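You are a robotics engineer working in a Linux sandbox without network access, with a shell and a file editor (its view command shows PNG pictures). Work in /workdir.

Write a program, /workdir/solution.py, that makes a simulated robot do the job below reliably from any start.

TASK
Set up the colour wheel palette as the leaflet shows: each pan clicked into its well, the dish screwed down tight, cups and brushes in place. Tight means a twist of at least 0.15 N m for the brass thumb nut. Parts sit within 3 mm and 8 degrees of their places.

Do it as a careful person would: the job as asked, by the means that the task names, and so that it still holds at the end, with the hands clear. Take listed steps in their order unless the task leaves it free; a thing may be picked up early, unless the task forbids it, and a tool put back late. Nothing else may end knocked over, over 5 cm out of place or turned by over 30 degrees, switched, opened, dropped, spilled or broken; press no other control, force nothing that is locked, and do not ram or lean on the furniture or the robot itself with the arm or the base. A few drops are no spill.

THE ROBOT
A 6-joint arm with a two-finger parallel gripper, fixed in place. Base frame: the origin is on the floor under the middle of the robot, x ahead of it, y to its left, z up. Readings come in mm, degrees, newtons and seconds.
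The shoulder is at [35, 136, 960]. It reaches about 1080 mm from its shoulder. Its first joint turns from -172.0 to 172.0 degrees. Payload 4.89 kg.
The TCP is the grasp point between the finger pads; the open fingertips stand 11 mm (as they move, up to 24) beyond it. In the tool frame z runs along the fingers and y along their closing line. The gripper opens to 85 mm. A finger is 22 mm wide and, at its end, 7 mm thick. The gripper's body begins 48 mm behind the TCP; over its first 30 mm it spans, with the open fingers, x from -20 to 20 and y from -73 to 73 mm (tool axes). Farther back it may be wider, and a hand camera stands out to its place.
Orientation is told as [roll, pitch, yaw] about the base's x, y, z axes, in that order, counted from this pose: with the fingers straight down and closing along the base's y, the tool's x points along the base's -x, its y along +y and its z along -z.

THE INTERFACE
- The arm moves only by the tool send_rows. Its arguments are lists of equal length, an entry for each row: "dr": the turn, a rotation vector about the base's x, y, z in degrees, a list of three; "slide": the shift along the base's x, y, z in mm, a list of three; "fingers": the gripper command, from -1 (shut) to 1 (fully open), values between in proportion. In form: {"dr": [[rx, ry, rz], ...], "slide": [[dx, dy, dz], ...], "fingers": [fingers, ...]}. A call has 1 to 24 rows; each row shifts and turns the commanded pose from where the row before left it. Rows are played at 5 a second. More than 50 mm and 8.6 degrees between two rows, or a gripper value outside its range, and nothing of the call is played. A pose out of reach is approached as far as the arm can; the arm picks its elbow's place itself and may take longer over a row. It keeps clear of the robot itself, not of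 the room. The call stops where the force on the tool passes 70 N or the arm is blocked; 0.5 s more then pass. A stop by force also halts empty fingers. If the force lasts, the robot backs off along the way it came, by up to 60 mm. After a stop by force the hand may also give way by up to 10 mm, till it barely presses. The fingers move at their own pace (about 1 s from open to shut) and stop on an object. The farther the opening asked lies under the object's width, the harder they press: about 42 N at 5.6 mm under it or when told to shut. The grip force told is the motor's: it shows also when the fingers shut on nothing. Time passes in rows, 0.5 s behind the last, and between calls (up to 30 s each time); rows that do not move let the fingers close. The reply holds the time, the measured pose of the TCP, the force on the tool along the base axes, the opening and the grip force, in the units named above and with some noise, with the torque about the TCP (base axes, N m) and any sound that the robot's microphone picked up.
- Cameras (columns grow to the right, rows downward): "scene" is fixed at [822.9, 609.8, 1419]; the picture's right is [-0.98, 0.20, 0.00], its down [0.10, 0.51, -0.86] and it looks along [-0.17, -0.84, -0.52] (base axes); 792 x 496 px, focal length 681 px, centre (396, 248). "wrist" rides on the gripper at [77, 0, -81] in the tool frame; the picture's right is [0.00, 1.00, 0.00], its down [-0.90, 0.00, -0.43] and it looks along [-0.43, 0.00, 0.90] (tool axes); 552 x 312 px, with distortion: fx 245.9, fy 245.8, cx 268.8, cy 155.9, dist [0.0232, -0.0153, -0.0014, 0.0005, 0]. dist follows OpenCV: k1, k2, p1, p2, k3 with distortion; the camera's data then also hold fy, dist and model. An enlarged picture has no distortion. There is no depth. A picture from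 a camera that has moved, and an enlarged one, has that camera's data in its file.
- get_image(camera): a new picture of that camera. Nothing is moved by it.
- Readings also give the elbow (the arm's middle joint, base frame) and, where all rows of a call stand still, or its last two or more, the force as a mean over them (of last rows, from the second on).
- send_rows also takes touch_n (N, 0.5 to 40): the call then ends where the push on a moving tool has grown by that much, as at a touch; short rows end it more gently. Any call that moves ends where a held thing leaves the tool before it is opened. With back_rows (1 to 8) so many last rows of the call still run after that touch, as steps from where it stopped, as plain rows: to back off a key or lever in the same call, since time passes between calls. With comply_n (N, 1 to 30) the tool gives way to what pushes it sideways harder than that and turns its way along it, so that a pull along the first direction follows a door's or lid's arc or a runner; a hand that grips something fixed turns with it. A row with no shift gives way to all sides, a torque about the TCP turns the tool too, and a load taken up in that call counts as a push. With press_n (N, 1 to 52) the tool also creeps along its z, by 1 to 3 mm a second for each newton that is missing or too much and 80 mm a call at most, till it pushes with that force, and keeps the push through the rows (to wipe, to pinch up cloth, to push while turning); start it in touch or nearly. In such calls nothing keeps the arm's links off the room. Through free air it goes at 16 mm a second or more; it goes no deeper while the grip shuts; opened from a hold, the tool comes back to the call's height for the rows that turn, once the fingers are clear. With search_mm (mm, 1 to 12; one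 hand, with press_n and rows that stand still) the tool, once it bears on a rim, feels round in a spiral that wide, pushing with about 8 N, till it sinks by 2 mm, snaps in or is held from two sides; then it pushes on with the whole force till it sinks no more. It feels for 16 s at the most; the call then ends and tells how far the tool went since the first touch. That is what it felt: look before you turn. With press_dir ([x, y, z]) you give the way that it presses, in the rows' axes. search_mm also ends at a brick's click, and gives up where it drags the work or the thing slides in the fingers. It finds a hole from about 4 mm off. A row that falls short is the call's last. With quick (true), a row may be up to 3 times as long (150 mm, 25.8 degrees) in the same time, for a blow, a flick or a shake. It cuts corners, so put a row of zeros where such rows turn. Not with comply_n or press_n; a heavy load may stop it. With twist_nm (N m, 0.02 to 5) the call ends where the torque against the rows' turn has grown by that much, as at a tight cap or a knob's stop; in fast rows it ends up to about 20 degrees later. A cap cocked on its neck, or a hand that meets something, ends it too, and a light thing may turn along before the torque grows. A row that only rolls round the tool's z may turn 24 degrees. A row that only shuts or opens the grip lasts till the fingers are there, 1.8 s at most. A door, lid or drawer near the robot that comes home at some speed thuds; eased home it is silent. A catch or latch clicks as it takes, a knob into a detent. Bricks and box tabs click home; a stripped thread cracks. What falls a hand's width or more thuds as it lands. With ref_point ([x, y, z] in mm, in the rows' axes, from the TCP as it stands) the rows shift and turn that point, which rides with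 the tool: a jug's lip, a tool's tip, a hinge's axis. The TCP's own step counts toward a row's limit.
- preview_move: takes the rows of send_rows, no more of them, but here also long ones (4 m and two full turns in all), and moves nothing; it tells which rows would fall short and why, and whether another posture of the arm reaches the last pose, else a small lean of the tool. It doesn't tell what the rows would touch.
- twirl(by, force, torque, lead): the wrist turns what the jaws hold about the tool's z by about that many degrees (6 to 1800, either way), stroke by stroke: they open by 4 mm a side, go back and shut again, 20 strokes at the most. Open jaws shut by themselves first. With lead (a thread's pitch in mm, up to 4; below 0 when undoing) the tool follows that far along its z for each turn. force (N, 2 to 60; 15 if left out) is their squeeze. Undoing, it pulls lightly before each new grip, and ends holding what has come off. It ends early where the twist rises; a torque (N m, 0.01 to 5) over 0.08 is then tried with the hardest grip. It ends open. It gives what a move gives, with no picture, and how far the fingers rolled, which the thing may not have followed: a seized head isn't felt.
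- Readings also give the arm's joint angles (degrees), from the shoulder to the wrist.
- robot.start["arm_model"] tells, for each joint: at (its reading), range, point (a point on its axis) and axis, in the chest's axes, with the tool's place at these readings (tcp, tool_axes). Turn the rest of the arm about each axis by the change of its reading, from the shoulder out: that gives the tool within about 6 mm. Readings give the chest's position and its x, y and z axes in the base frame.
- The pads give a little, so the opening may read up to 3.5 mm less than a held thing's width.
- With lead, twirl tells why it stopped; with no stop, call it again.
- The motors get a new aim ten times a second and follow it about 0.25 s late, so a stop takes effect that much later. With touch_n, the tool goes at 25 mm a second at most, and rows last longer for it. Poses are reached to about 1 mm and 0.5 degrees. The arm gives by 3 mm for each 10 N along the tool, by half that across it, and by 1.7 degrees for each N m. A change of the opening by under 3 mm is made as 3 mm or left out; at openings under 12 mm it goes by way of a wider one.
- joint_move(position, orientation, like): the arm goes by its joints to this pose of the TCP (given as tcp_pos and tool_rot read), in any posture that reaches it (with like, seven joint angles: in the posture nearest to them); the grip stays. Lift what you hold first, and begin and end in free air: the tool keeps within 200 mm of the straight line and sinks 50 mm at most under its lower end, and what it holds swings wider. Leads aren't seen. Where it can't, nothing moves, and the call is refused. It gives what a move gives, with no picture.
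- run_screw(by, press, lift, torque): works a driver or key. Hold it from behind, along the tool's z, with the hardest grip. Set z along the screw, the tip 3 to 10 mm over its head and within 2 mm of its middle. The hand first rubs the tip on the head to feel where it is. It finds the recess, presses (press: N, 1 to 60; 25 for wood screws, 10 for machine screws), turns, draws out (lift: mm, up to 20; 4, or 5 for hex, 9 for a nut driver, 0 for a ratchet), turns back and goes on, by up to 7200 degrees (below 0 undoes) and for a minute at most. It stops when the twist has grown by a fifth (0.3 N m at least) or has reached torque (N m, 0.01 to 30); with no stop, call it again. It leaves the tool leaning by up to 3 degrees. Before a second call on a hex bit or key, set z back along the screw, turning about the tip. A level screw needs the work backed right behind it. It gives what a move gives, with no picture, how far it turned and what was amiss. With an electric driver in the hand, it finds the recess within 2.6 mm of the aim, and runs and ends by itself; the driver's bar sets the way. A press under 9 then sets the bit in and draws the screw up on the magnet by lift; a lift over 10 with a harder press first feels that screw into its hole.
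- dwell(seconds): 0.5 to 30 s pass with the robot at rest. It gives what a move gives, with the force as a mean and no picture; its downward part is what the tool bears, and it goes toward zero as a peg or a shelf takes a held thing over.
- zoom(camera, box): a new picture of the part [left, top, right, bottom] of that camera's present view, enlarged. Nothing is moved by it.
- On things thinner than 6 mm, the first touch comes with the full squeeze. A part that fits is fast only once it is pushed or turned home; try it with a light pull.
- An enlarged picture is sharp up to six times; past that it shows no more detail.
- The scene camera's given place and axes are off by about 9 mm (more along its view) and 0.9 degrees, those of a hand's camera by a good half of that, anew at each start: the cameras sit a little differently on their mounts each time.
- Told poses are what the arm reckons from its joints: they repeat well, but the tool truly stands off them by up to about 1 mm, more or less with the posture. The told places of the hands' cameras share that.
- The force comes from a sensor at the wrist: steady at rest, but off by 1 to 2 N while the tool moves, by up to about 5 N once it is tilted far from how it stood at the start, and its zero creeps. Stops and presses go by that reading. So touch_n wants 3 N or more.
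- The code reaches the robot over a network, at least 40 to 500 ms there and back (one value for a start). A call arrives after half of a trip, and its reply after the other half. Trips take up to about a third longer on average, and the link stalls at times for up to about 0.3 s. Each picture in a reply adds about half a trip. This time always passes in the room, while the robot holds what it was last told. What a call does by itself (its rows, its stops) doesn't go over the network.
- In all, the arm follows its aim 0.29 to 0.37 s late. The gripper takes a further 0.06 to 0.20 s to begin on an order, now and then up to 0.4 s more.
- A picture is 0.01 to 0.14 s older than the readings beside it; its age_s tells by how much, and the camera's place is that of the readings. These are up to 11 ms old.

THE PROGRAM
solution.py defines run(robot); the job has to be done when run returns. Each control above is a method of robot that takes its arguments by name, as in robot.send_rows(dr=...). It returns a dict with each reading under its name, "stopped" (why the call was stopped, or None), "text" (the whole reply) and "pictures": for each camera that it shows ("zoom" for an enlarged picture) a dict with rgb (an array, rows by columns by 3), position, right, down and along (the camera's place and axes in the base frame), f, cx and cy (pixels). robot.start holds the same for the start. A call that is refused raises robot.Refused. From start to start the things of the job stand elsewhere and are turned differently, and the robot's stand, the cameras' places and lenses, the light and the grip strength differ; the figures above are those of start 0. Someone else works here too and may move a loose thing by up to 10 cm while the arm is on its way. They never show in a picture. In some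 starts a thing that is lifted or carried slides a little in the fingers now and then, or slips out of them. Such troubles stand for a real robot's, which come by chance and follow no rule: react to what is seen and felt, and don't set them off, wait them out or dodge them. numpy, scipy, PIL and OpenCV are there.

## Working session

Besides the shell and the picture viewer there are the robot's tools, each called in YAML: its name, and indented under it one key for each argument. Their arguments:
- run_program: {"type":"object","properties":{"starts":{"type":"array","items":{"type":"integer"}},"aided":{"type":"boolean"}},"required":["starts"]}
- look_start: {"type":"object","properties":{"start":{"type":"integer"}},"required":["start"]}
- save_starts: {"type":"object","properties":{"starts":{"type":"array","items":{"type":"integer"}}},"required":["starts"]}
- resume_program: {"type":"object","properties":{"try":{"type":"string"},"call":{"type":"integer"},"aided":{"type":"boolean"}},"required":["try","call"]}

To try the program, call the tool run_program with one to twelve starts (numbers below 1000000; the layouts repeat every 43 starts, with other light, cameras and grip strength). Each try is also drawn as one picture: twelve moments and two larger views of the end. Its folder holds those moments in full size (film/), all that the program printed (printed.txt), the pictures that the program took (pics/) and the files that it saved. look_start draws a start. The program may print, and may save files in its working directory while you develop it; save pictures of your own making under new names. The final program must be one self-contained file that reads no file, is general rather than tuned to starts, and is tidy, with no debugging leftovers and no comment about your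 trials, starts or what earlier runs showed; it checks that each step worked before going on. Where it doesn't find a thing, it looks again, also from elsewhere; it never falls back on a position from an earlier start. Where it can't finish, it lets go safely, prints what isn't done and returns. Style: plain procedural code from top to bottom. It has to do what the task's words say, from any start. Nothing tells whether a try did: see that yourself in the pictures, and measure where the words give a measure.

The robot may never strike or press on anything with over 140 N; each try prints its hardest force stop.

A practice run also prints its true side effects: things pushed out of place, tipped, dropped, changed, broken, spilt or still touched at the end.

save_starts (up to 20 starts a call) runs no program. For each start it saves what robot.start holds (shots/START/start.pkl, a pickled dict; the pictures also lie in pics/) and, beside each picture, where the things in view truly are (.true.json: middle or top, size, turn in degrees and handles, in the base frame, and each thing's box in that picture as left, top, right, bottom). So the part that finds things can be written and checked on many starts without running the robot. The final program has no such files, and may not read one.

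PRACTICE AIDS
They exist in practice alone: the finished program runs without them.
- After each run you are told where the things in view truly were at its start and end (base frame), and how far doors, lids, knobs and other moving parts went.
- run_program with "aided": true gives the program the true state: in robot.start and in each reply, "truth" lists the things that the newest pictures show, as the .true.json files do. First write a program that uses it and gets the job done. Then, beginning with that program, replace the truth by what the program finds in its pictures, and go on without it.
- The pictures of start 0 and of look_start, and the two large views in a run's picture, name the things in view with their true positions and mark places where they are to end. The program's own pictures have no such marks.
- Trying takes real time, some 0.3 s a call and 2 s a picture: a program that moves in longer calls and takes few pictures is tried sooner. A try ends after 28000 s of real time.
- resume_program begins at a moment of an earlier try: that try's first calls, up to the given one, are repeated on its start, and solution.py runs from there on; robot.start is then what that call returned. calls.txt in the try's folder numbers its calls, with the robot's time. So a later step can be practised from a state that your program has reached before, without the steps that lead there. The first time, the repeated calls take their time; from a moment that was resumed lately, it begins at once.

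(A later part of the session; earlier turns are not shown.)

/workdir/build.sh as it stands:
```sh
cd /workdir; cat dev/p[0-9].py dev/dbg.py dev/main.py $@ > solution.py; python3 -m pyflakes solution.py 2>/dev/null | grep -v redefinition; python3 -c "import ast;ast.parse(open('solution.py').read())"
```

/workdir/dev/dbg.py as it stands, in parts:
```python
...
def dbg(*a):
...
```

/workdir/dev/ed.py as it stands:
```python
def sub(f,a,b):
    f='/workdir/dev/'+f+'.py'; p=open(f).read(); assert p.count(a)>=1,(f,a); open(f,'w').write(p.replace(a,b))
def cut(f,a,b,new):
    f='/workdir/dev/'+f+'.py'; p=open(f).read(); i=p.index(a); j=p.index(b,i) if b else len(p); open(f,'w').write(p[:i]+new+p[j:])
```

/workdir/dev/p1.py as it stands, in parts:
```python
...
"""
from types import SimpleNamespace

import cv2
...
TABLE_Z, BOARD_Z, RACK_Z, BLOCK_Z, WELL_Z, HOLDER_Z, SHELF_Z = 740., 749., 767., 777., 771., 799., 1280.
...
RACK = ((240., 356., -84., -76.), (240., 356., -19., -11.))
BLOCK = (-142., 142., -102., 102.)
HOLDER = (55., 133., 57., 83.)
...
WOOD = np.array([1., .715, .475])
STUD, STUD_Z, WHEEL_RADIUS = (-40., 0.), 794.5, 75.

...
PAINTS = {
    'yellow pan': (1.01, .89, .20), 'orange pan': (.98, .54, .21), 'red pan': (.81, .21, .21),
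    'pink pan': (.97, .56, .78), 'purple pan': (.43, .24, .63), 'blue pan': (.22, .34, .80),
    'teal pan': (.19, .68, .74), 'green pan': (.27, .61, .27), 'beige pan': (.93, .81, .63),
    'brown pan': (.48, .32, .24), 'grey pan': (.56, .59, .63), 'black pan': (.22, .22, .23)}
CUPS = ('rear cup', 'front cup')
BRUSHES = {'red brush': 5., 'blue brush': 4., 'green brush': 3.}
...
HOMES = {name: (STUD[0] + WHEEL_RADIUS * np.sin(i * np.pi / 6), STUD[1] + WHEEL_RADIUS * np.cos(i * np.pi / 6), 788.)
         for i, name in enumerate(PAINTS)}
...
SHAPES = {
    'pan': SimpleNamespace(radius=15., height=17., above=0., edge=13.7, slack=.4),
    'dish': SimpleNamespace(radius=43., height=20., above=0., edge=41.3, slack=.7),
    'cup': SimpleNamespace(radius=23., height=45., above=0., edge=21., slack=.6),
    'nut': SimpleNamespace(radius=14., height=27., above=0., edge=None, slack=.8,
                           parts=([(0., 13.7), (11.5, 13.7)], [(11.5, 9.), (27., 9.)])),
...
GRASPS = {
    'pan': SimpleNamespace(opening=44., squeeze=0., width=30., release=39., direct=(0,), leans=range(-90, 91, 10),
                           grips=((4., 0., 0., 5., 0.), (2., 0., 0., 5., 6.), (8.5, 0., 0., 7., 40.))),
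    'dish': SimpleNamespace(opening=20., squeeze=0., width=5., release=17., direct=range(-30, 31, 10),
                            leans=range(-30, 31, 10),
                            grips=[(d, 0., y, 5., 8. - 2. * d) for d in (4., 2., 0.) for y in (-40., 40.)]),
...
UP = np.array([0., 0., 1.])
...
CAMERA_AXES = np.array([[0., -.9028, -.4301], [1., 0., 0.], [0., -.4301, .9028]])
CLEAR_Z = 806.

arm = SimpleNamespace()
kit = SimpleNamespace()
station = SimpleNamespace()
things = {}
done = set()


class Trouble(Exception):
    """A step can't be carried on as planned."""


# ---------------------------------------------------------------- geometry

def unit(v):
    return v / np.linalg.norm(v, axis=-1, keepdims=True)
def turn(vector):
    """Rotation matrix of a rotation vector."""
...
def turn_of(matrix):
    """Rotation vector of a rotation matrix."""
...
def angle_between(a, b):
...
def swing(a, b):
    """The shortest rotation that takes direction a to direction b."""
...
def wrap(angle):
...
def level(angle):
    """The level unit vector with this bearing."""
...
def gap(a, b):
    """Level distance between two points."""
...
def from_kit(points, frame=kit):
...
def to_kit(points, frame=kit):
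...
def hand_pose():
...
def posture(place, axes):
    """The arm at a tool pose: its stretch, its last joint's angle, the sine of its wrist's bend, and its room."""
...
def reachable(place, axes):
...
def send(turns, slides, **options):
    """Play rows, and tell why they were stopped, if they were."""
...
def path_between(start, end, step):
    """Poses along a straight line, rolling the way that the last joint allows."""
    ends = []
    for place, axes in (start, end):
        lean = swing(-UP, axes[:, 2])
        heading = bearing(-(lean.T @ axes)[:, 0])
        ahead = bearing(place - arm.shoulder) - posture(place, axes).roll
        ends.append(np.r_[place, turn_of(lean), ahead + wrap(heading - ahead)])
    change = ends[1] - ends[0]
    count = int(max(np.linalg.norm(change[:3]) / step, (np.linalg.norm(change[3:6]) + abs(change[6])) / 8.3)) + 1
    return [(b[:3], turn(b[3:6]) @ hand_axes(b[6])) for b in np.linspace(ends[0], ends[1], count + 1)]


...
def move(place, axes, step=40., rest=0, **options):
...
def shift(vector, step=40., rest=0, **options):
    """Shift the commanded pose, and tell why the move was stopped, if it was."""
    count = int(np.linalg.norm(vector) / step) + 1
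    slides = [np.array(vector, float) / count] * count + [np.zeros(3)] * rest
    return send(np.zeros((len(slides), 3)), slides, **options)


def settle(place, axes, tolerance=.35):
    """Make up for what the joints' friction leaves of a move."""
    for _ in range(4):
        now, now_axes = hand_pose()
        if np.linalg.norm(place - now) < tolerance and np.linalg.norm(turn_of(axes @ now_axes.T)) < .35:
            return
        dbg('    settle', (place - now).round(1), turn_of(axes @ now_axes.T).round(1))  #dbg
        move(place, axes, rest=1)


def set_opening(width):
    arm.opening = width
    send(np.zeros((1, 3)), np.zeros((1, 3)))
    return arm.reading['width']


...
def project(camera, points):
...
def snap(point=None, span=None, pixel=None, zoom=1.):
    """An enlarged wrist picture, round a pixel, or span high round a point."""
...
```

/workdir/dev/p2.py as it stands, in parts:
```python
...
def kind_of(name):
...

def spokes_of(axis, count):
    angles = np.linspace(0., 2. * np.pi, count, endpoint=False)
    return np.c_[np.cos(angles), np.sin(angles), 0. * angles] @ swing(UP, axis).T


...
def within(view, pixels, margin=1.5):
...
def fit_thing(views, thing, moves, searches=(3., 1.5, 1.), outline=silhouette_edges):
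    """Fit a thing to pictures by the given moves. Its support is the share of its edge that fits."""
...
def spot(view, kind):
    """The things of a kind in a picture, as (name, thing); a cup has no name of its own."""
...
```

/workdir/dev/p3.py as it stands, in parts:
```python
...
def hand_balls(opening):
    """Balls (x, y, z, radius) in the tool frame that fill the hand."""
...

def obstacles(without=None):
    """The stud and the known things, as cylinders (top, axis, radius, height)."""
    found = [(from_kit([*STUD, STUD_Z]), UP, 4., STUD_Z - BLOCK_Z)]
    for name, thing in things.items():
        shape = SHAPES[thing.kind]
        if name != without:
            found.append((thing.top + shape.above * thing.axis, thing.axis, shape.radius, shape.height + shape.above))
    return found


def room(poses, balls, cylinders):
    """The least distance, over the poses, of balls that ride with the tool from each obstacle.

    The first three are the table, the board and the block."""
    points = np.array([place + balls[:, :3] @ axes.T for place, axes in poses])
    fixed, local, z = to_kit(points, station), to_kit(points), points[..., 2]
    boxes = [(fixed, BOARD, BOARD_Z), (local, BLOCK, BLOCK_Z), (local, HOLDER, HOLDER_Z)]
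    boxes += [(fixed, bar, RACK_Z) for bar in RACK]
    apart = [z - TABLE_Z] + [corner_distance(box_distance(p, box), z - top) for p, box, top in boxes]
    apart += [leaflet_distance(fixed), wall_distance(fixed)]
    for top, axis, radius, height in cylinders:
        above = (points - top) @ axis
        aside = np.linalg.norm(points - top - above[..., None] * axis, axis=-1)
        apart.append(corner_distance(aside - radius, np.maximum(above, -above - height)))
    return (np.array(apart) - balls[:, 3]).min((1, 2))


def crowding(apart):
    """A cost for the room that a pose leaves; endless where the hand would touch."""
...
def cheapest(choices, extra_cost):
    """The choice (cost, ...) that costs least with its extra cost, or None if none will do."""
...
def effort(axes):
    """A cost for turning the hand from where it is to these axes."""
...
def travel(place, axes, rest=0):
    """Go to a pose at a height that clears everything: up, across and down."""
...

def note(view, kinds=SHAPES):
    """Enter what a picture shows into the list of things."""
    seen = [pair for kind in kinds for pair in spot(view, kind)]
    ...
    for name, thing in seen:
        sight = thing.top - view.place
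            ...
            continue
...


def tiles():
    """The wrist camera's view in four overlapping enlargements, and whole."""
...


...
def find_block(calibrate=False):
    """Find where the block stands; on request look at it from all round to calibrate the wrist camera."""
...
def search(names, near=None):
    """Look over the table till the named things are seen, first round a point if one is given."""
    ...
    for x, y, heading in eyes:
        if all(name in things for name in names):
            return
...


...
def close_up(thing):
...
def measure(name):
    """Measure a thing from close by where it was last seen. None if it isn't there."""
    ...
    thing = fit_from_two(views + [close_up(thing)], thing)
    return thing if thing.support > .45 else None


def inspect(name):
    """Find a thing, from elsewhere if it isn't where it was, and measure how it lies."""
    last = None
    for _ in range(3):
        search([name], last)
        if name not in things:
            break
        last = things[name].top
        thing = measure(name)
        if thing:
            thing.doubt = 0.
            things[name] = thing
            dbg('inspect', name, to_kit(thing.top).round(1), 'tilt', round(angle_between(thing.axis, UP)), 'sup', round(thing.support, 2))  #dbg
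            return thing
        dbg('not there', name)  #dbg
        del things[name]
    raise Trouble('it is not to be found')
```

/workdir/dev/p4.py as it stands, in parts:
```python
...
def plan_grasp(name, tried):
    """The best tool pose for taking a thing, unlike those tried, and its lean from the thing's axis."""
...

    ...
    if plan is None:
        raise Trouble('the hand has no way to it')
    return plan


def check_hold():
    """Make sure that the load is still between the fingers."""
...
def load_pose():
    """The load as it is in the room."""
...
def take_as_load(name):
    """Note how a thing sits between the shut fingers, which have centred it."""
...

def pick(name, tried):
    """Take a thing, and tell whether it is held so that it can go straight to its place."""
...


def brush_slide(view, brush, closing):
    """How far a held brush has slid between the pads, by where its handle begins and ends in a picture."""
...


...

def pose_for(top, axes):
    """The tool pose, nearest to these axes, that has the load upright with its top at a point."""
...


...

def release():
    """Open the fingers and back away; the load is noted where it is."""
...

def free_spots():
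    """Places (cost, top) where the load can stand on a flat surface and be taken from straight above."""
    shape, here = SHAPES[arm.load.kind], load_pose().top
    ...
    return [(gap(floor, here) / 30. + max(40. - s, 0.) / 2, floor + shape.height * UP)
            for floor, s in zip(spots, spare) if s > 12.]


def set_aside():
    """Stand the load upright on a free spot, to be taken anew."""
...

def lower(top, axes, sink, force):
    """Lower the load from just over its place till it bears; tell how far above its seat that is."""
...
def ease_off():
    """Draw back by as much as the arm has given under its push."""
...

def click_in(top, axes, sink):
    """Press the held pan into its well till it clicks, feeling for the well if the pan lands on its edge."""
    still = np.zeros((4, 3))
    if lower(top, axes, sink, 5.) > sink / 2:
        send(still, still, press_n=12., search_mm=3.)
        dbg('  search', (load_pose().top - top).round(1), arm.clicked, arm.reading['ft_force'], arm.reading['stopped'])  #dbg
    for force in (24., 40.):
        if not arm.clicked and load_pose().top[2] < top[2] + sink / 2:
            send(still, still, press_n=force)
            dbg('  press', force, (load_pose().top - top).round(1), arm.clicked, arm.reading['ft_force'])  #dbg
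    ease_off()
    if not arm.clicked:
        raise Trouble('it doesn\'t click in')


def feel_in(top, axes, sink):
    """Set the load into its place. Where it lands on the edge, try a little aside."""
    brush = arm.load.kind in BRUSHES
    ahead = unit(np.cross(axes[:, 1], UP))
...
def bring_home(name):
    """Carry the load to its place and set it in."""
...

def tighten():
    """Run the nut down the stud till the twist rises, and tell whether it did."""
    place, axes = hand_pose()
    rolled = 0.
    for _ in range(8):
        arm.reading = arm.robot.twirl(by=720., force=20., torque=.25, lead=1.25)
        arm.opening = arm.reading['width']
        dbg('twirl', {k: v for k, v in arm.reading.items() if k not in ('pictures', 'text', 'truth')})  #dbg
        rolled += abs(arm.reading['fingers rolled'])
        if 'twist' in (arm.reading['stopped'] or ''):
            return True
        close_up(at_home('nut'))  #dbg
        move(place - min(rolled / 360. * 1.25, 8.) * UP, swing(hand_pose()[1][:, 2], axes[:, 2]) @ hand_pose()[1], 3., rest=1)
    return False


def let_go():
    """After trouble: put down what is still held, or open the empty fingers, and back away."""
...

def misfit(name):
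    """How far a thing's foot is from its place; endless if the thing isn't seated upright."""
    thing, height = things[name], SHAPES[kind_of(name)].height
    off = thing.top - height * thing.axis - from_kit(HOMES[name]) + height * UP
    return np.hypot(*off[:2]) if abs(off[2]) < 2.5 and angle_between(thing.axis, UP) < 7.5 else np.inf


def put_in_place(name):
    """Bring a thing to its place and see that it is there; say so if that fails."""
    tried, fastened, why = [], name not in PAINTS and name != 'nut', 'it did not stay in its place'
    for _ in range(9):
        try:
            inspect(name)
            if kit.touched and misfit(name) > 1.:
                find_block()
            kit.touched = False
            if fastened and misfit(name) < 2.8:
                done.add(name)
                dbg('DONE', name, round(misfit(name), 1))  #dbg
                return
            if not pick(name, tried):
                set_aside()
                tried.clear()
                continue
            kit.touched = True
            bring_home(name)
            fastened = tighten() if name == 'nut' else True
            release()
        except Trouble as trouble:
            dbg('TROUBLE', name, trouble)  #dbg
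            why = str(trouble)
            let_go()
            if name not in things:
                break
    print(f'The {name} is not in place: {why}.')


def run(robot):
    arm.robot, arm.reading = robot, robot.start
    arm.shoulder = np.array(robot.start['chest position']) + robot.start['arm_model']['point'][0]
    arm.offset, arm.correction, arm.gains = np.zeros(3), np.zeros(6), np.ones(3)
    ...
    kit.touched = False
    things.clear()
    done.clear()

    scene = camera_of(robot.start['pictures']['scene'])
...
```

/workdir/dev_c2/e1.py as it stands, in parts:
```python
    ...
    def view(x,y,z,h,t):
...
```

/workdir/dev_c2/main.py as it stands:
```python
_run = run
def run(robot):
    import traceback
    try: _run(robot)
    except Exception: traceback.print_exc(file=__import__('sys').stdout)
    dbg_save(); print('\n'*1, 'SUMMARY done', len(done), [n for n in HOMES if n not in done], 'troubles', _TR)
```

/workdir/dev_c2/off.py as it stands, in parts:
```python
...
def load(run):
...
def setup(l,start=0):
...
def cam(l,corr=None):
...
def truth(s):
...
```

View /workdir/tmp/a.png

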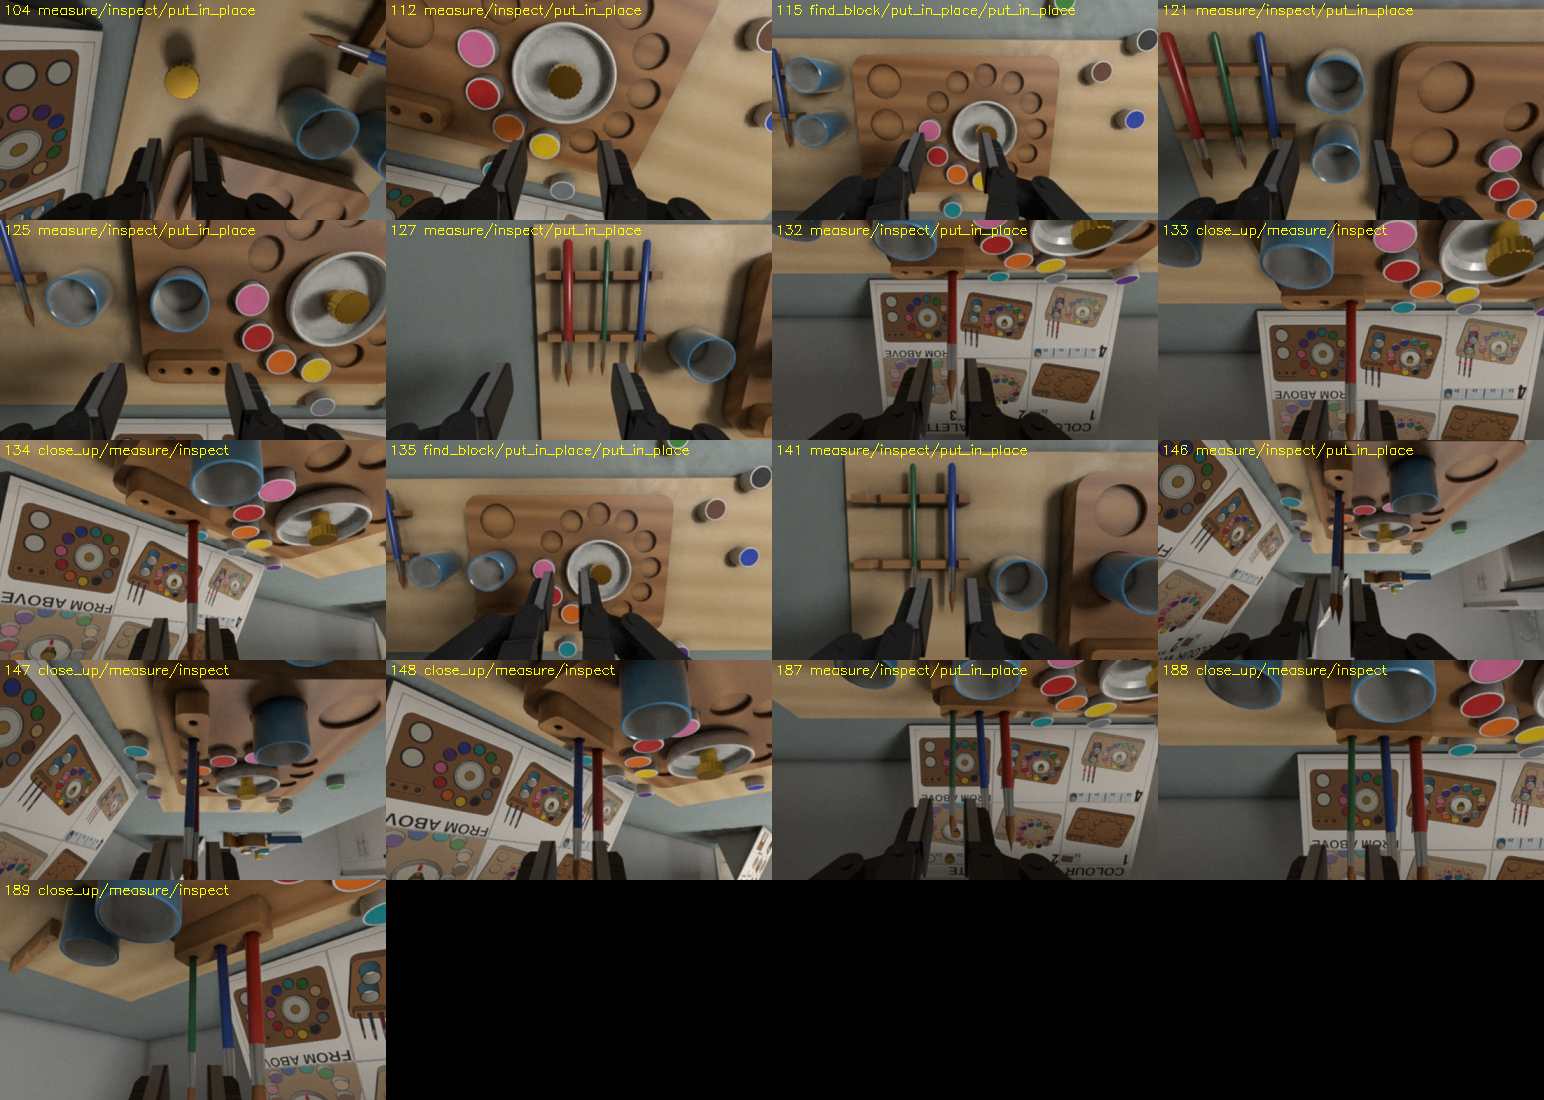

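```bash
cd /workdir && cat > tmp/b4.py <<'EOF'
exec(open('dev/off.py').read())
L=load('013_start7')
for k in range(0,106):
    l=L[k]
    if l['kit'][0] is None: continue
    setup(l); vars(station).update(l['station']); v=cam(l)
    if k<31: v=cam(l,L[40]['corr'])
    p=project(v,from_kit([192,25,794]))
    if within(v,p,20):
        print(k,l['r']['t'],l['tag'],[to_kit(t.top).round() for n,t in spot(v,'cup')])
EOF
python3 tmp/b4.py
```

```text
0 6.3 find_block/run/run [array([185., -74., 790.]), array([186., -74., 790.])]
3 6.3 tiles/find_block/run [array([182.,  51., 793.]), array([182.,  51., 793.])]
5 6.3 tiles/find_block/run [array([191., -76., 790.]), array([191., -76., 790.])]
8 8.8 tiles/find_block/run [array([181.,  50., 795.])]
22 25.3 tiles/find_block/run [array([187., -76., 796.])]
25 25.3 tiles/find_block/run [array([189., -78., 793.])]
32 37.3 tiles/search/run [array([188.,  52., 791.]), array([188.,  52., 791.])]
35 37.3 tiles/search/run [array([186.,  52., 786.]), array([186.,  52., 786.])]
39 40.9 tiles/search/run [array([194., -74., 793.]), array([194., -74., 793.])]
40 40.9 tiles/search/run [array([191., -69., 785.])]
67 95.8 find_block/put_in_place/put_in_place [array([198., -75., 791.]), array([194.,  56., 787.])]
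70 95.8 tiles/find_block/put_in_place [array([188.,  52., 794.]), array([188.,  52., 794.])]
72 95.8 tiles/find_block/put_in_place [array([197., -75., 791.]), array([197., -75., 791.]), array([194.,  56., 787.])]
85 168.1 find_block/put_in_place/put_in_place [array([199., -75., 791.]), array([200., -75., 791.]), array([195.,  55., 789.])]
88 168.1 tiles/find_block/put_in_place [array([188.,  52., 794.]), array([188.,  52., 794.])]
90 168.1 tiles/find_block/put_in_place [array([197., -75., 791.]), array([193.,  55., 788.])]
104 231.2 measure/inspect/put_in_place [array([195.,  -2., 792.])]
```

```bash
cd /workdir && ls runs/013_start7/film && python3 - <<'EOF'
import cv2,glob,numpy as np
f=sorted(glob.glob('runs/013_start7/film/*'))
ims=[cv2.imread(f[k]) for k in (5,6,7,8)]
print(ims[0].shape)
h,w=ims[0].shape[:2]
ims=[cv2.resize(i[0:int(h*.6),int(w*.3):int(w*.8)],None,fx=1.6,fy=1.6) for i in ims]
cv2.imwrite('tmp/a.png',np.vstack([np.hstack(ims[:2]),np.hstack(ims[2:])]))
EOF
awk '$2>190 && $2<232' runs/013_start7/calls.txt | tr '\n' ';'
```

```text
00_0s.png
01_29s.png
02_52s.png
03_77s.png
04_105s.png
05_135s.png
06_168s.png
07_215s.png
08_310s.png
09_469s.png
10_551s.png
11_658s.png
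(400, 640, 3)
179 190.9 s send_rows;180 192.3 s send_rows;181 192.3 s zoom;182 192.8 s zoom;183 195.8 s send_rows;184 195.9 s zoom;185 196.1 s zoom;186 200.1 s send_rows;187 200.2 s zoom;188 202.1 s send_rows;189 202.2 s zoom;190 204.2 s send_rows;191 205.3 s send_rows;192 206.5 s send_rows;193 207.6 s send_rows;194 208.9 s send_rows;195 210.4 s send_rows;196 215.0 s send_rows;197 215.1 s zoom;198 216.0 s send_rows;199 217.2 s send_rows;200 218.3 s send_rows;201 219.4 s send_rows;202 220.6 s send_rows;203 223.9 s send_rows;204 225.2 s send_rows;205 226.7 s send_rows;206 228.3 s send_rows;207 228.3 s zoom;208 228.7 s zoom;209 231.2 s send_rows;210 231.3 s zoom;211 231.5 s zoom;
```

View /workdir/tmp/a.png

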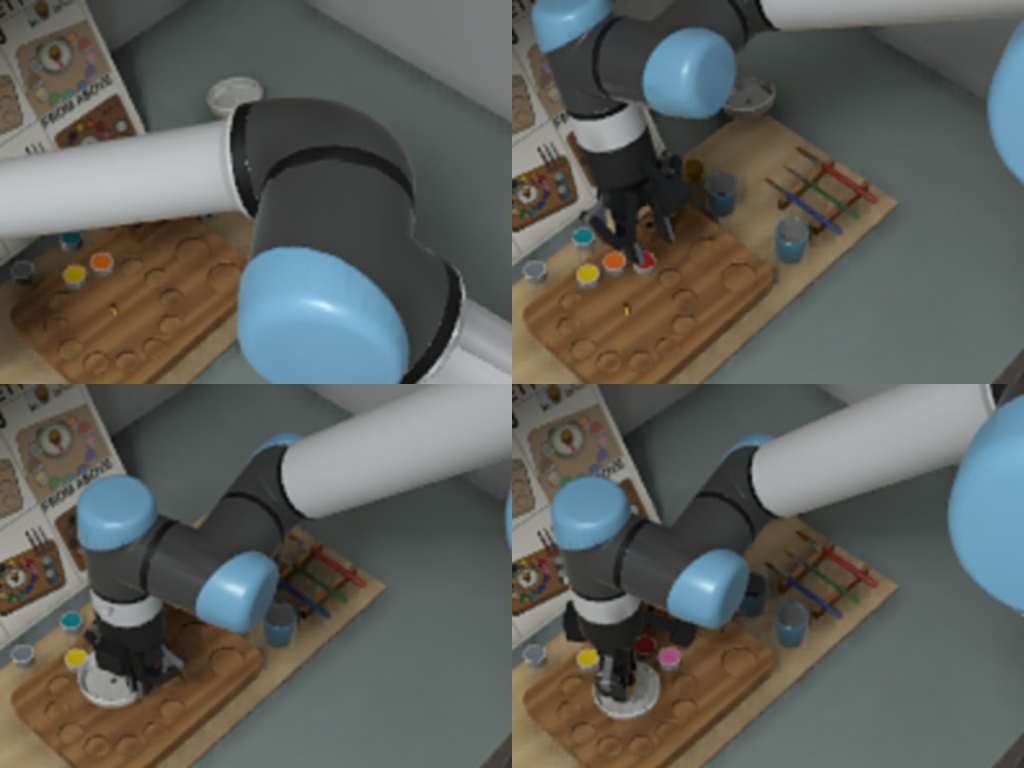

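```bash
cd /workdir && python3 - <<'EOF'
exec(open('dev/off.py').read())
for s in range(0,31):
    T=truth(s); b=[t for t in T if 'block' in t['name']]
    if not b: print(s,'no block'); continue
    kit.origin=np.r_[b[0]['centre'][:2],0]; kit.yaw=b[0]['yaw']
    print(s,[(t['name'].split()[1][0],*to_kit(t['centre']).round().astype(int).tolist(),round(wrap(t['yaw']-kit.yaw))) for t in T if 'brush' in t['name']], 'base',to_kit([60,0,0]).round()[:2],round(kit.yaw))
EOF
```

```text
0 [('r', 334, -36, 767, 0), ('b', 258, -39, 766, 0), ('g', 296, -42, 764, 0)] base [ 197. -753.] -135
1 [('r', 334, -35, 767, 0), ('b', 259, -38, 766, 0), ('g', 296, -42, 764, 0)] base [ 148. -702.] -135
2 [('r', 334, -35, 767, 0), ('b', 257, -38, 766, 0), ('g', 296, -41, 764, 0)] base [ 197. -702.] -135
3 [('r', 334, -35, 767, 0), ('b', 258, -39, 766, 0), ('g', 296, -42, 764, 0)] base [ 197. -653.] -135
4 [('r', 334, -35, 767, 0), ('b', 257, -38, 766, 0), ('g', 296, -41, 764, 0)] base [ 197. -702.] -135
5 [('r', 334, -35, 767, 0), ('b', 258, -39, 766, 0), ('g', 296, -42, 764, 0)] base [ 197. -653.] -135
6 [('r', 334, -36, 767, 0), ('b', 258, -39, 766, 0), ('g', 296, -42, 764, 0)] base [ 148. -753.] -135
7 [('r', 334, -35, 767, 0), ('b', 258, -38, 766, 0), ('g', 296, -41, 764, 0)] base [ 240. -535.] -90
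8 [('r', 334, -35, 767, 0), ('b', 258, -39, 766, 0), ('g', 296, -42, 764, 0)] base [ 148. -653.] -135
9 [('r', 334, -35, 767, 0), ('b', 258, -37, 766, 0), ('g', 296, -41, 764, 0)] base [ 298. -702.] -135
10 [('r', 334, -36, 767, 0), ('b', 258, -39, 766, 0), ('g', 296, -42, 764, 0)] base [ 290. -585.] -90
11 [('r', 334, -36, 767, 0), ('b', 258, -39, 766, 0), ('g', 296, -42, 764, 0)] base [ 290. -585.] -90
12 [('r', 334, -35, 767, 0), ('b', 258, -39, 766, 0), ('g', 296, -42, 764, 0)] base [ 298. -653.] -135
13 [('r', 334, -36, 767, 0), ('b', 258, -39, 766, 0), ('g', 296, -42, 764, 0)] base [ 197. -753.] -135
14 [('r', 334, -35, 767, 0), ('b', 258, -39, 766, 0), ('g', 296, -42, 764, 0)] base [ 147. -703.] -135
15 [('r', 334, -35, 767, 0), ('b', 258, -38, 766, 0), ('g', 296, -41, 764, 0)] base [ 190. -585.] -90
16 [('r', 334, -35, 767, 0), ('b', 257, -38, 766, 0), ('g', 296, -41, 764, 0)] base [ 197. -702.] -135
17 [('r', 334, -36, 767, 0), ('b', 258, -39, 766, 0), ('g', 296, -42, 764, 0)] base [ 198. -703.] -135
18 [('r', 334, -36, 767, 0), ('b', 258, -39, 766, 0), ('g', 296, -42, 764, 0)] base [ 222. -593.] -90
19 [('r', 334, -36, 767, 0), ('b', 258, -39, 766, 0), ('g', 296, -42, 764, 0)] base [ 197. -753.] -135
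20 [('r', 334, -35, 767, 0), ('b', 259, -38, 766, 0), ('g', 296, -42, 764, 0)] base [ 148. -702.] -135
21 [('r', 334, -35, 767, 0), ('b', 258, -39, 766, 0), ('g', 296, -42, 764, 0)] base [ 197. -653.] -135
22 [('r', 334, -35, 767, 0), ('b', 258, -38, 766, 0), ('g', 296, -41, 764, 0)] base [ 140. -585.] -90
23 [('r', 334, -36, 767, 0), ('b', 258, -39, 766, 0), ('g', 296, -42, 764, 0)] base [ 290. -535.] -90
24 [('r', 334, -36, 767, 0), ('b', 258, -39, 766, 0), ('g', 296, -42, 764, 0)] base [ 140. -535.] -90
25 [('r', 334, -35, 767, 0), ('b', 258, -39, 766, 0), ('g', 296, -42, 764, 0)] base [  98. -752.] -135
26 [('r', 334, -35, 767, 0), ('b', 258, -39, 766, 0), ('g', 296, -42, 764, 0)] base [ 147. -703.] -135
27 [('r', 334, -36, 767, 0), ('b', 258, -39, 766, 0), ('g', 296, -42, 764, 0)] base [ 298. -753.] -135
28 [('r', 334, -36, 767, 0), ('b', 258, -39, 766, 0), ('g', 296, -42, 764, 0)] base [ 340. -535.] -90
29 [('r', 334, -35, 767, 0), ('b', 257, -38, 766, 0), ('g', 296, -41, 764, 0)] base [ 197. -702.] -135
30 [('r', 334, -36, 767, 0), ('b', 258, -39, 766, 0), ('g', 296, -42, 764, 0)] base [ 290. -585.] -90
```

```bash
cd /workdir && python3 - <<'EOF'
exec(open('dev/ed.py').read())
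# ---- p1
sub('p1',"BLOCK = (-142.","NOTCHES, NOTCH_Y, NOTCH_Z = {'red brush': 334., 'blue brush': 258., 'green brush': 296.}, -12.5, 761.5\nBLOCK = (-142.")
sub('p1',"things = {}\n","things = {}\nunsure = {}\n")
cut('p1',"def settle(","def set_opening(",'''def settle(place, axes, tolerance=.6):
    """Make up for what the joints' friction leaves of a move."""
    for _ in range(3):
        now, now_axes = hand_pose()
        if np.linalg.norm((place - now) * [1., 1., .6]) < tolerance and np.linalg.norm(turn_of(axes @ now_axes.T)) < .7:
            return
        dbg('    settle', (place - now).round(1), turn_of(axes @ now_axes.T).round(1))  #dbg
        move(now + .7 * (place - now), axes, rest=1)


''')
sub('p1',"grips=((4., 0., 0., 5., 0.), (2., 0., 0., 5., 6.), (8.5, 0., 0., 7., 40.))","grips=((4., 0., 0., 5., 0.), (2., 0., 0., 5., 6.), (8.5, 0., 0., 7., 40.))")
# ---- p3
cut('p3',"def obstacles(","def room(",'''def obstacles(without=None):
    """The stud, the known things and the tall ones that may still be there, as (top, axis, radius, height)."""
    found = [(from_kit([*STUD, STUD_Z]), UP, 4., STUD_Z - BLOCK_Z)]
    for name, thing in [*things.items(), *unsure.items()]:
        shape = SHAPES[thing.kind]
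        if name != without:
            found.append((thing.top + shape.above * thing.axis, thing.axis, shape.radius, shape.height + shape.above))
    return found


''')
cut('p3',"def note(","def tiles(",'''def note(view):
    """Enter what a picture shows into the list of things. Cups are alike, so a new one is only numbered."""
    seen = [pair for kind in SHAPES for pair in spot(view, kind)]
    pans = [thing for _, thing in seen if thing.kind == 'pan'] + [t for t in things.values() if t.kind == 'pan']

    def in_line(thing, other):
        return np.linalg.norm(np.cross(other.top - view.place, unit(thing.top - view.place))) < 14.

    for name, thing in seen:
        if name == 'nut' and any(in_line(thing, pan) for pan in pans) or arm.load and in_line(thing, load_pose()):
            continue
        if name == 'cup':
            known = [cup for cup in things if things[cup].kind == 'cup' and gap(things[cup].top, thing.top) < 30.]
            name = known[0] if known else f'{next(numbers)} cup'
        sight, old = thing.top - view.place, things.get(name)
        if name in done or name == arm.load_name or name in BRUSHES and old and old.axis[2] > .9:
            continue
        thing.doubt = np.linalg.norm(sight) ** 3 / sight[2] ** 2 / view.f
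        if old is None or thing.doubt < old.doubt or (gap(old.top, thing.top) > 20. and unit(sight)[2] < -.7):
            if old is None or gap(old.top, thing.top) > 20.: dbg('note', name, to_kit(thing.top).round(), round(thing.support, 2), old and to_kit(old.top).round())  #dbg
            things[name] = thing


def is_known(name):
    """Whether a thing has been seen. A cup that is wanted gets the place of a numbered one."""
    spare = [cup for cup in things if cup not in HOMES]
    if name in CUPS and name not in things and spare:
        things[name] = things.pop(min(spare, key=lambda cup: gap(things[cup].top, from_kit(HOMES[name]))))
    return name in things


''')
sub('p3',"if all(name in things for name in names):","if all([is_known(name) for name in names]):")
sub('p3',"    return thing if thing.support > .45 else None","    return thing if thing.support > (.22 if kind in BRUSHES and thing.axis[2] > .9 else .35) else None")
cut('p3',"def inspect(",None,'''def inspect(name):
    """Find a thing, from elsewhere if it isn't where it was, and measure how it lies."""
    last = None
    for _ in range(4):
        search([name], last)
        if not is_known(name):
            break
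        last = things[name].top
        thing = measure(name)
        if thing:
            thing.doubt = 0.
            things[name] = thing
            unsure.pop(name, None)
            dbg('inspect', name, to_kit(thing.top).round(1), 'tilt', round(angle_between(thing.axis, UP)), 'sup', round(thing.support, 2))  #dbg
            return thing
        dbg('not there', name)  #dbg
        thing = things.pop(name)
        if thing.top[2] > CLEAR_Z:
            unsure[name] = thing
    raise Trouble('it is not to be found')
''')
sub('p1',"from types import SimpleNamespace\n","from itertools import count\nfrom types import SimpleNamespace\n")
sub('p1',"done = set()\n","done = set()\nnumbers = count()\n")
sub('p1',"    count = int(max(np.linalg.norm(change[:3])","    rows = int(max(np.linalg.norm(change[:3])")
sub('p1',"ends[1], count + 1)","ends[1], rows + 1)")
sub('p1',"""    count = int(np.linalg.norm(vector) / step) + 1
    slides = [np.array(vector, float) / count] * count""","""    rows = int(np.linalg.norm(vector) / step) + 1
    slides = [np.array(vector, float) / rows] * rows""")
sub('p2',"def spokes_of(axis, count):\n    angles = np.linspace(0., 2. * np.pi, count,","def spokes_of(axis, number):\n    angles = np.linspace(0., 2. * np.pi, number,")
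# ---- p4
sub('p4',"""        raise Trouble('the hand has no way to it')""","""        raise Hemmed('the hand has no way to it')""")
sub('p1','''    """A step can't be carried on as planned."""
''','''    """A step can't be carried on as planned."""


class Hemmed(Trouble):
    """Other things leave the hand no way to a thing."""
''')
cut('p4',"def pick(","def brush_slide(",'''def unscrew():
    """Turn the held nut off the stud."""
    for _ in range(5):
        arm.reading = arm.robot.twirl(by=-720., force=30., lead=-PITCH)
        dbg('untwirl', arm.reading['stopped'], arm.reading['width'], arm.reading['tcp_pos'])  #dbg
        if arm.reading['width'] < GRASPS['nut'].width + 2.:
            return
    release()
    raise Trouble('it is stuck on the stud')


def pick(name, tried):
    """Take a thing, and tell whether it is held so that it can go straight to its place."""
    thing = things[name]
    grasp = GRASPS[thing.kind]
    place, axes, lean = plan_grasp(name, tried)
    tried.append(axes)
    dbg('pick', name, 'lean', lean, 'tilt', round(angle_between(axes[:, 2], -UP)), 'at', to_kit(place).round(), 'stretch', round(posture(place, axes).stretch), 'roll', round(posture(place, axes).roll))  #dbg
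    arm.opening = grasp.opening
    travel(place - 30. * axes[:, 2], axes, rest=1)
    still = fit_thing([close_up(thing)], thing, np.eye(6)[:2], (3., 1.5))
    dbg('  still', (still.top - thing.top).round(1), round(still.support, 2))  #dbg
    if still.support < .3 * thing.support or gap(still.top, thing.top) > 2.:
        raise Trouble('it has moved')
    if move(place, axes, 5., touch_n=6.) and np.linalg.norm(hand_pose()[0] - place) > 2.5:
        raise Trouble('the fingers met something')
    settle(place, axes, .9)
    set_opening(grasp.squeeze)
    take_as_load(name)
    check_hold()
    if name == 'nut' and gap(thing.top, from_kit(HOMES[name])) < 4.:
        unscrew()
    shift(25. * UP, 8.)
    check_hold()
    return lean in grasp.direct


''')
sub('p1',"STUD, STUD_Z, WHEEL_RADIUS = (-40., 0.), 794.5, 75.","STUD, STUD_Z, PITCH, WHEEL_RADIUS = (-40., 0.), 794.5, 1.25, 75.")
cut('p4',"def pose_for(","def release(",'''def pose_for(top, axes, axis=UP):
    """The tool pose, nearest to these axes, that has the load's top at a point and its axis as given."""
    axes = swing(axes @ arm.load.axis, axis) @ axes
    return top - axes @ arm.load.top, axes


def plan_release(tops, axis=UP):
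    """The best of the tool poses that bring the load's top to one of the points (cost, top)."""
    axes = pose_for(np.zeros(3), hand_pose()[1], axis)[1]
    turned = [turn(axis * angle) @ axes for angle in range(0, 360, 10)]
    efforts = [effort(a) + 25. * abs(a[2, 1]) + 10. * a[2, 2] for a in turned]
    choices = [(cost + more, top, a) for cost, top in tops for a, more in zip(turned, efforts)]
    balls, cylinders = hand_balls(GRASPS[arm.load.kind].release), obstacles()

    def hindrance(top, axes):
        place = top - axes @ arm.load.top
        poses = [(place + way, axes) for d in (0., 12., 25., 45.) for way in (d * UP, -d * axes[:, 2])]
        if not all(reachable(*pose) for pose in (poses[0], poses[-2], poses[-1])):
            return np.inf
        apart = room(poses, balls, cylinders)
        apart[:3] += 1.
        return crowding(apart)

    plan = cheapest(choices, hindrance)
    if plan is None:
        raise Trouble('the hand has no room to put it down')
    return plan


''')
cut('p4',"def set_aside(","def lower(",'''def set_aside(away_from=None):
    """Put the load down to be taken anew: a brush into its notch, anything else upright on a free spot."""
    name, axis = arm.load_name, UP
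    if name in BRUSHES:
        axis = level(station.yaw + 90.)
        notch = from_kit([NOTCHES[name], NOTCH_Y, NOTCH_Z + BRUSHES[name]], station)
        top, axes = plan_release([(0., notch)], axis)
    else:
        top, axes = plan_release(free_spots(away_from))
        travel(*pose_for(top + 65. * UP, axes), rest=2)
        note(snap())
        top, axes = plan_release(free_spots(away_from))
    dbg('aside', name, to_kit(top).round())  #dbg
    travel(*pose_for(top + 12. * UP, axes, axis), rest=1)
    shift(-20. * UP, 2., touch_n=4.)
    check_hold()
    release()


''')
sub('p4','''def free_spots():
    """Places (cost, top) where the load can stand on a flat surface and be taken from straight above."""''','''def free_spots(away_from):
    """Places (cost, top) where the load can stand on a flat surface and be taken from straight above."""''')
sub('p4',"for floor, s in zip(spots, spare) if s > 12.]","for floor, s in zip(spots, spare) if s > 12. and (away_from is None or gap(floor, away_from) > 130.)]")
cut('p4',"def click_in(","def feel_in(",'''def click_in(top, axes, sink):
    """Press the held pan into its well till it clicks, feeling for the well if the pan stays on its edge."""
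    lower(top, axes, sink, 5.)
    still = np.zeros((3, 3))
    for options in (dict(press_n=24.), dict(press_n=24., search_mm=3.), dict(press_n=40.)):
        sunk = load_pose().top[2] < top[2] + sink / 2
        if not arm.clicked and not (sunk and 'search_mm' in options):
            send(still, still, **options)
            dbg('  press', options, (load_pose().top - top).round(1), arm.clicked, arm.reading['ft_force'])  #dbg
            ease_off()
    if not arm.clicked:
        if not shift(12. * UP, 1.5, touch_n=4.):
            raise Trouble('it doesn\\'t click in')
        dbg('  fast by pull')  #dbg
        check_hold()


''')
cut('p4',"def tighten(","def let_go(",'''def tighten():
    """Run the nut down the stud till the twist rises, and tell whether it did."""
    place, axes = hand_pose()
    for turns in range(2, 14, 2):
        arm.reading = arm.robot.twirl(by=720., force=20., torque=TIGHT, lead=PITCH)
        arm.opening = arm.reading['width']
        dbg('twirl', arm.reading['fingers rolled'], arm.reading['stopped'], arm.reading['tcp_pos'], arm.reading['wrist_torque'])  #dbg
        if 'torque asked for' in (arm.reading['stopped'] or ''):
            return True
        now = hand_pose()[1]
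        move(place - min(turns * PITCH, 7.5) * UP, swing(now[:, 2], axes[:, 2]) @ now, 3., rest=1)
    return False


''')
sub('p1',"CLEAR_Z = 806.\n","CLEAR_Z, TIGHT = 806., .25\n")
cut('p4',"def misfit(","def run(",'''def misfit(name):
    """How far a thing's foot is from its place; endless if the thing isn't seated upright."""
    thing, height = things[name], SHAPES[kind_of(name)].height
    off = thing.top - height * thing.axis - from_kit(HOMES[name]) + height * UP
    seated = abs(off[2]) < (6. if name in BRUSHES else 2.5) and angle_between(thing.axis, UP) < 7.5
    return np.hypot(*off[:2]) if seated else np.inf


def clear_the_way(name):
    """Move the nearest loose thing that the hand can take away from a thing that is hemmed in."""
    here = things[name].top
    near = [n for n in things if n != name and n not in done and n not in BRUSHES and gap(things[n].top, here) < 110.]
    for other in sorted(near, key=lambda n: gap(things[n].top, here) - SHAPES[things[n].kind].radius):
        try:
            before, found = things[other], measure(other)
            if not found:
                del things[other]
                return
            found.doubt, things[other] = 0., found
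            if gap(found.top, before.top) < 15.:
                pick(other, [])
                set_aside(here)
            return
        except Trouble as trouble:
            dbg('TROUBLE', other, 'clearing', trouble)  #dbg
            let_go()


def put_in_place(name):
    """Bring a thing to its place and see that it is there. Tell why that failed, if it did."""
    tried, fastened, why = [], name not in PAINTS and name != 'nut', 'it did not stay in its place'
    for _ in range(9):
        try:
            inspect(name)
            if kit.touched and misfit(name) > (2. if name in BRUSHES else 1.1):
                find_block()
            kit.touched = False
            if fastened and misfit(name) < 2.8:
                done.add(name)
                dbg('DONE', name, round(misfit(name), 1))  #dbg
                return None
            if not pick(name, tried):
                set_aside()
                tried.clear()
                continue
            kit.touched = True
            bring_home(name)
            fastened = tighten() if name == 'nut' else True
            release()
        except Trouble as trouble:
            dbg('TROUBLE', name, trouble)  #dbg
            why = str(trouble)
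            let_go()
            if name not in things:
                break
            if isinstance(trouble, Hemmed):
                clear_the_way(name)
    return why


''')
sub('p4','''        put_in_place(name)
''','''        why = put_in_place(name)
        if why:
            print(f'The {name} is not in place: {why}.')
''')
sub('p4',"    things.clear()\n","    things.clear()\n    unsure.clear()\n")
EOF
sh build.sh
```

```text
(no output)
```

run_program:
  starts: [14,2]

```text
start 14: the program ran to its end; ended at 588 s after 491 calls; force stops 0; side effects: dish knob is still touched; picture: runs/014_start14/film.png
truly, at the start (base frame, mm): palette block middle [661.0, -393.0, 774.0], turned -135.0 degrees; mixing dish middle [542.0, -733.0, 759.0], turned -8.0 degrees; water cup middle [430.0, -381.0, 762.0], turned -35.0 degrees; water cup middle [537.0, -537.0, 771.0], turned -78.0 degrees; short red brush middle [400.0, -604.0, 767.0], turned -135.0 degrees; short blue brush middle [451.0, -548.0, 766.0], turned -135.0 degrees; short green brush middle [422.0, -572.0, 764.0], turned -135.0 degrees; round yellow pan middle [750.0, -106.0, 754.0], turned -50.0 degrees; round orange pan middle [688.0, -18.0, 748.0], turned 70.0 degrees; round red pan middle [916.0, -223.0, 757.0], turned -20.0 degrees; round pink pan middle [1034.0, -245.0, 757.0], turned 5.0 degrees; round purple pan middle [857.0, -413.0, 757.0], turned 176.0 degrees; round blue pan middle [840.0, -95.0, 757.0], turned -136.0 degrees; round teal pan middle [878.0, -340.0, 757.0], turned -103.0 degrees; round green pan middle [865.0, -248.0, 757.0], turned -86.0 degrees; round beige pan middle [902.0, -141.0, 757.0], turned -55.0 degrees
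truly, at the end (base frame, mm): palette block middle [661.0, -392.0, 774.0], turned -135.0 degrees; mixing dish middle [689.0, -364.0, 787.0], turned -18.0 degrees; water cup middle [430.0, -381.0, 762.0], turned -35.0 degrees; water cup middle [537.0, -537.0, 771.0], turned -78.0 degrees; short red brush middle [400.0, -604.0, 767.0], turned -135.0 degrees; short blue brush middle [452.0, -548.0, 766.0], turned -135.0 degrees; short green brush middle [423.0, -572.0, 764.0], turned -135.0 degrees; round yellow pan middle [743.0, -418.0, 780.0], turned -51.0 degrees; round orange pan middle [709.0, -437.0, 780.0], turned 121.0 degrees; round red pan middle [670.0, -437.0, 780.0], turned -110.0 degrees; round pink pan middle [636.0, -418.0, 780.0], turned -5.0 degrees; round purple pan middle [616.0, -384.0, 780.0], turned 178.0 degrees; round blue pan middle [616.0, -344.0, 780.0], turned -166.0 degrees; round teal pan middle [636.0, -310.0, 780.0], turned -112.0 degrees; round green pan middle [670.0, -290.0, 780.0], turned -36.0 degrees; round beige pan middle [709.0, -290.0, 780.0], turned -55.0 degrees
Traceback (most recent call last):
  File "solution.py", line 1409, in put_in_place
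    set_aside()
    ~~~~~~~~~^^
  File "solution.py", line 1267, in set_aside
    top, axes = plan_release(free_spots(away_from))
                ~~~~~~~~~~~~^^^^^^^^^^^^^^^^^^^^^^^
  File "solution.py", line 1227, in plan_release
    raise Trouble('the hand has no room to put it down')
<run_path>.Trouble: the hand has no room to put it down

During handling of the above exception, another exception occurred:

Traceback (most recent call last):
  File "solution.py", line 1470, in run
    try: _run(robot)
         ~~~~^^^^^^^
  File "solution.py", line 1450, in run
    why = put_in_place(name)
  File "solution.py", line 1417, in put_in_place
    dbg('TROUBLE', name, trouble)  #dbg
    ~~~^^^^^^^^^^^^^^^^^^^^^^^^^^
  File "solution.py", line 1460, in dbg
    if len(_TR)>=_MAXTR or arm.reading['t']>_MAXT: raise RuntimeError('debug abort')
                                                   ^^^^^^^^^^^^^^^^^^^^^^^^^^^^^^^^^
RuntimeError: debug abort
real 561 pics 223

 SUMMARY done 13 ['nut', 'rear cup', 'front cup', 'red brush', 'blue brush', 'green brush'] troubles ["107 pink pan: it doesn't click in", '212 nut: it has moved', '215 nut: the hand has no way to it', '219 nut: the hand has no room to put it down', '223 nut: the hand has no room to put it down']

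start 2: the program ran to its end; ended at 937 s after 599 calls; force stops 0; side effects: travel brush red is still touched; picture: runs/014_start2/film.png
truly, at the start (base frame, mm): palette block middle [696.0, -357.0, 774.0], turned -135.0 degrees; mixing dish middle [546.0, -705.0, 759.0], turned 7.0 degrees; water cup middle [476.0, -362.0, 767.0], turned -25.0 degrees; water cup middle [562.0, -499.0, 771.0], turned -135.0 degrees; short red brush middle [435.0, -568.0, 767.0], turned -135.0 degrees; short blue brush middle [487.0, -512.0, 766.0], turned -135.0 degrees; short green brush middle [458.0, -537.0, 764.0], turned -135.0 degrees; round yellow pan middle [751.0, -149.0, 757.0], turned -12.0 degrees; round orange pan middle [705.0, -54.0, 748.0], turned -48.0 degrees; round red pan middle [1003.0, -291.0, 754.0], turned -117.0 degrees; round pink pan middle [958.0, -166.0, 757.0], turned -16.0 degrees; round purple pan middle [892.0, -359.0, 757.0], turned -109.0 degrees; round blue pan middle [788.0, -106.0, 757.0], turned 14.0 degrees; round teal pan middle [819.0, -209.0, 757.0], turned -135.0 degrees; round green pan middle [850.0, -60.0, 757.0], turned 150.0 degrees; round beige pan middle [566.0, -193.0, 748.0], turned 3.0 degrees
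truly, at the end (base frame, mm): palette block middle [697.0, -355.0, 774.0], turned -135.0 degrees; mixing dish middle [725.0, -326.0, 787.0], turned -1.0 degrees; water cup middle [580.0, -379.0, 793.0], turned -14.0 degrees; water cup middle [624.0, -423.0, 793.0], turned -135.0 degrees; short red brush middle [698.0, -451.0, 892.0], turned -146.0 degrees; short blue brush middle [487.0, -512.0, 766.0], turned -135.0 degrees; short green brush middle [458.0, -537.0, 764.0], turned -135.0 degrees; round yellow pan middle [779.0, -379.0, 780.0], turned -12.0 degrees; round orange pan middle [745.0, -399.0, 780.0], turned 3.0 degrees; round red pan middle [706.0, -400.0, 780.0], turned -44.0 degrees; round pink pan middle [671.0, -380.0, 780.0], turned -66.0 degrees; round purple pan middle [651.0, -346.0, 780.0], turned -108.0 degrees; round blue pan middle [651.0, -307.0, 780.0], turned -15.0 degrees; round teal pan middle [671.0, -273.0, 780.0], turned -155.0 degrees; round green pan middle [704.0, -253.0, 780.0], turned 111.0 degrees; round beige pan middle [744.0, -252.0, 780.0], turned -27.0 degrees
Traceback (most recent call last):
  File "solution.py", line 1413, in put_in_place
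    bring_home(name)
    ~~~~~~~~~~^^^^^^
  File "solution.py", line 1336, in bring_home
    (click_in if kind == 'pan' else feel_in)(top, axes, sink)
    ~~~~~~~~~~~~~~~~~~~~~~~~~~~~~~~~~~~~~~~~^^^^^^^^^^^^^^^^^
  File "solution.py", line 1319, in feel_in
    left = lower(top + nudge, axes, sink, 7. if brush else 4.)
  File "solution.py", line 1280, in lower
    measure_load()
    ~~~~~~~~~~~~^^
  File "solution.py", line 1184, in measure_load
    found = thing_at(load.kind, load.top + brush_slide(view, load, axes[:, 1]), load.axis)
                                           ~~~~~~~~~~~^^^^^^^^^^^^^^^^^^^^^^^^
  File "solution.py", line 1172, in brush_slide
    raise Trouble('it sits badly in the fingers')
<run_path>.Trouble: it sits badly in the fingers

During handling of the above exception, another exception occurred:

Traceback (most recent call last):
  File "solution.py", line 1470, in run
    try: _run(robot)
         ~~~~^^^^^^^
  File "solution.py", line 1450, in run
    why = put_in_place(name)
  File "solution.py", line 1417, in put_in_place
    dbg('TROUBLE', name, trouble)  #dbg
    ~~~^^^^^^^^^^^^^^^^^^^^^^^^^^
  File "solution.py", line 1460, in dbg
    if len(_TR)>=_MAXTR or arm.reading['t']>_MAXT: raise RuntimeError('debug abort')
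                                                   ^^^^^^^^^^^^^^^^^^^^^^^^^^^^^^^^^
RuntimeError: debug abort
real 858 pics 240

 SUMMARY done 16 ['red brush', 'blue brush', 'green brush'] troubles ["171 nut: it doesn't go in", '182 nut: it has moved', '218 red brush: it sits badly in the fingers', '229 red brush: it sits badly in the fingers', '240 red brush: it sits badly in the fingers']
```

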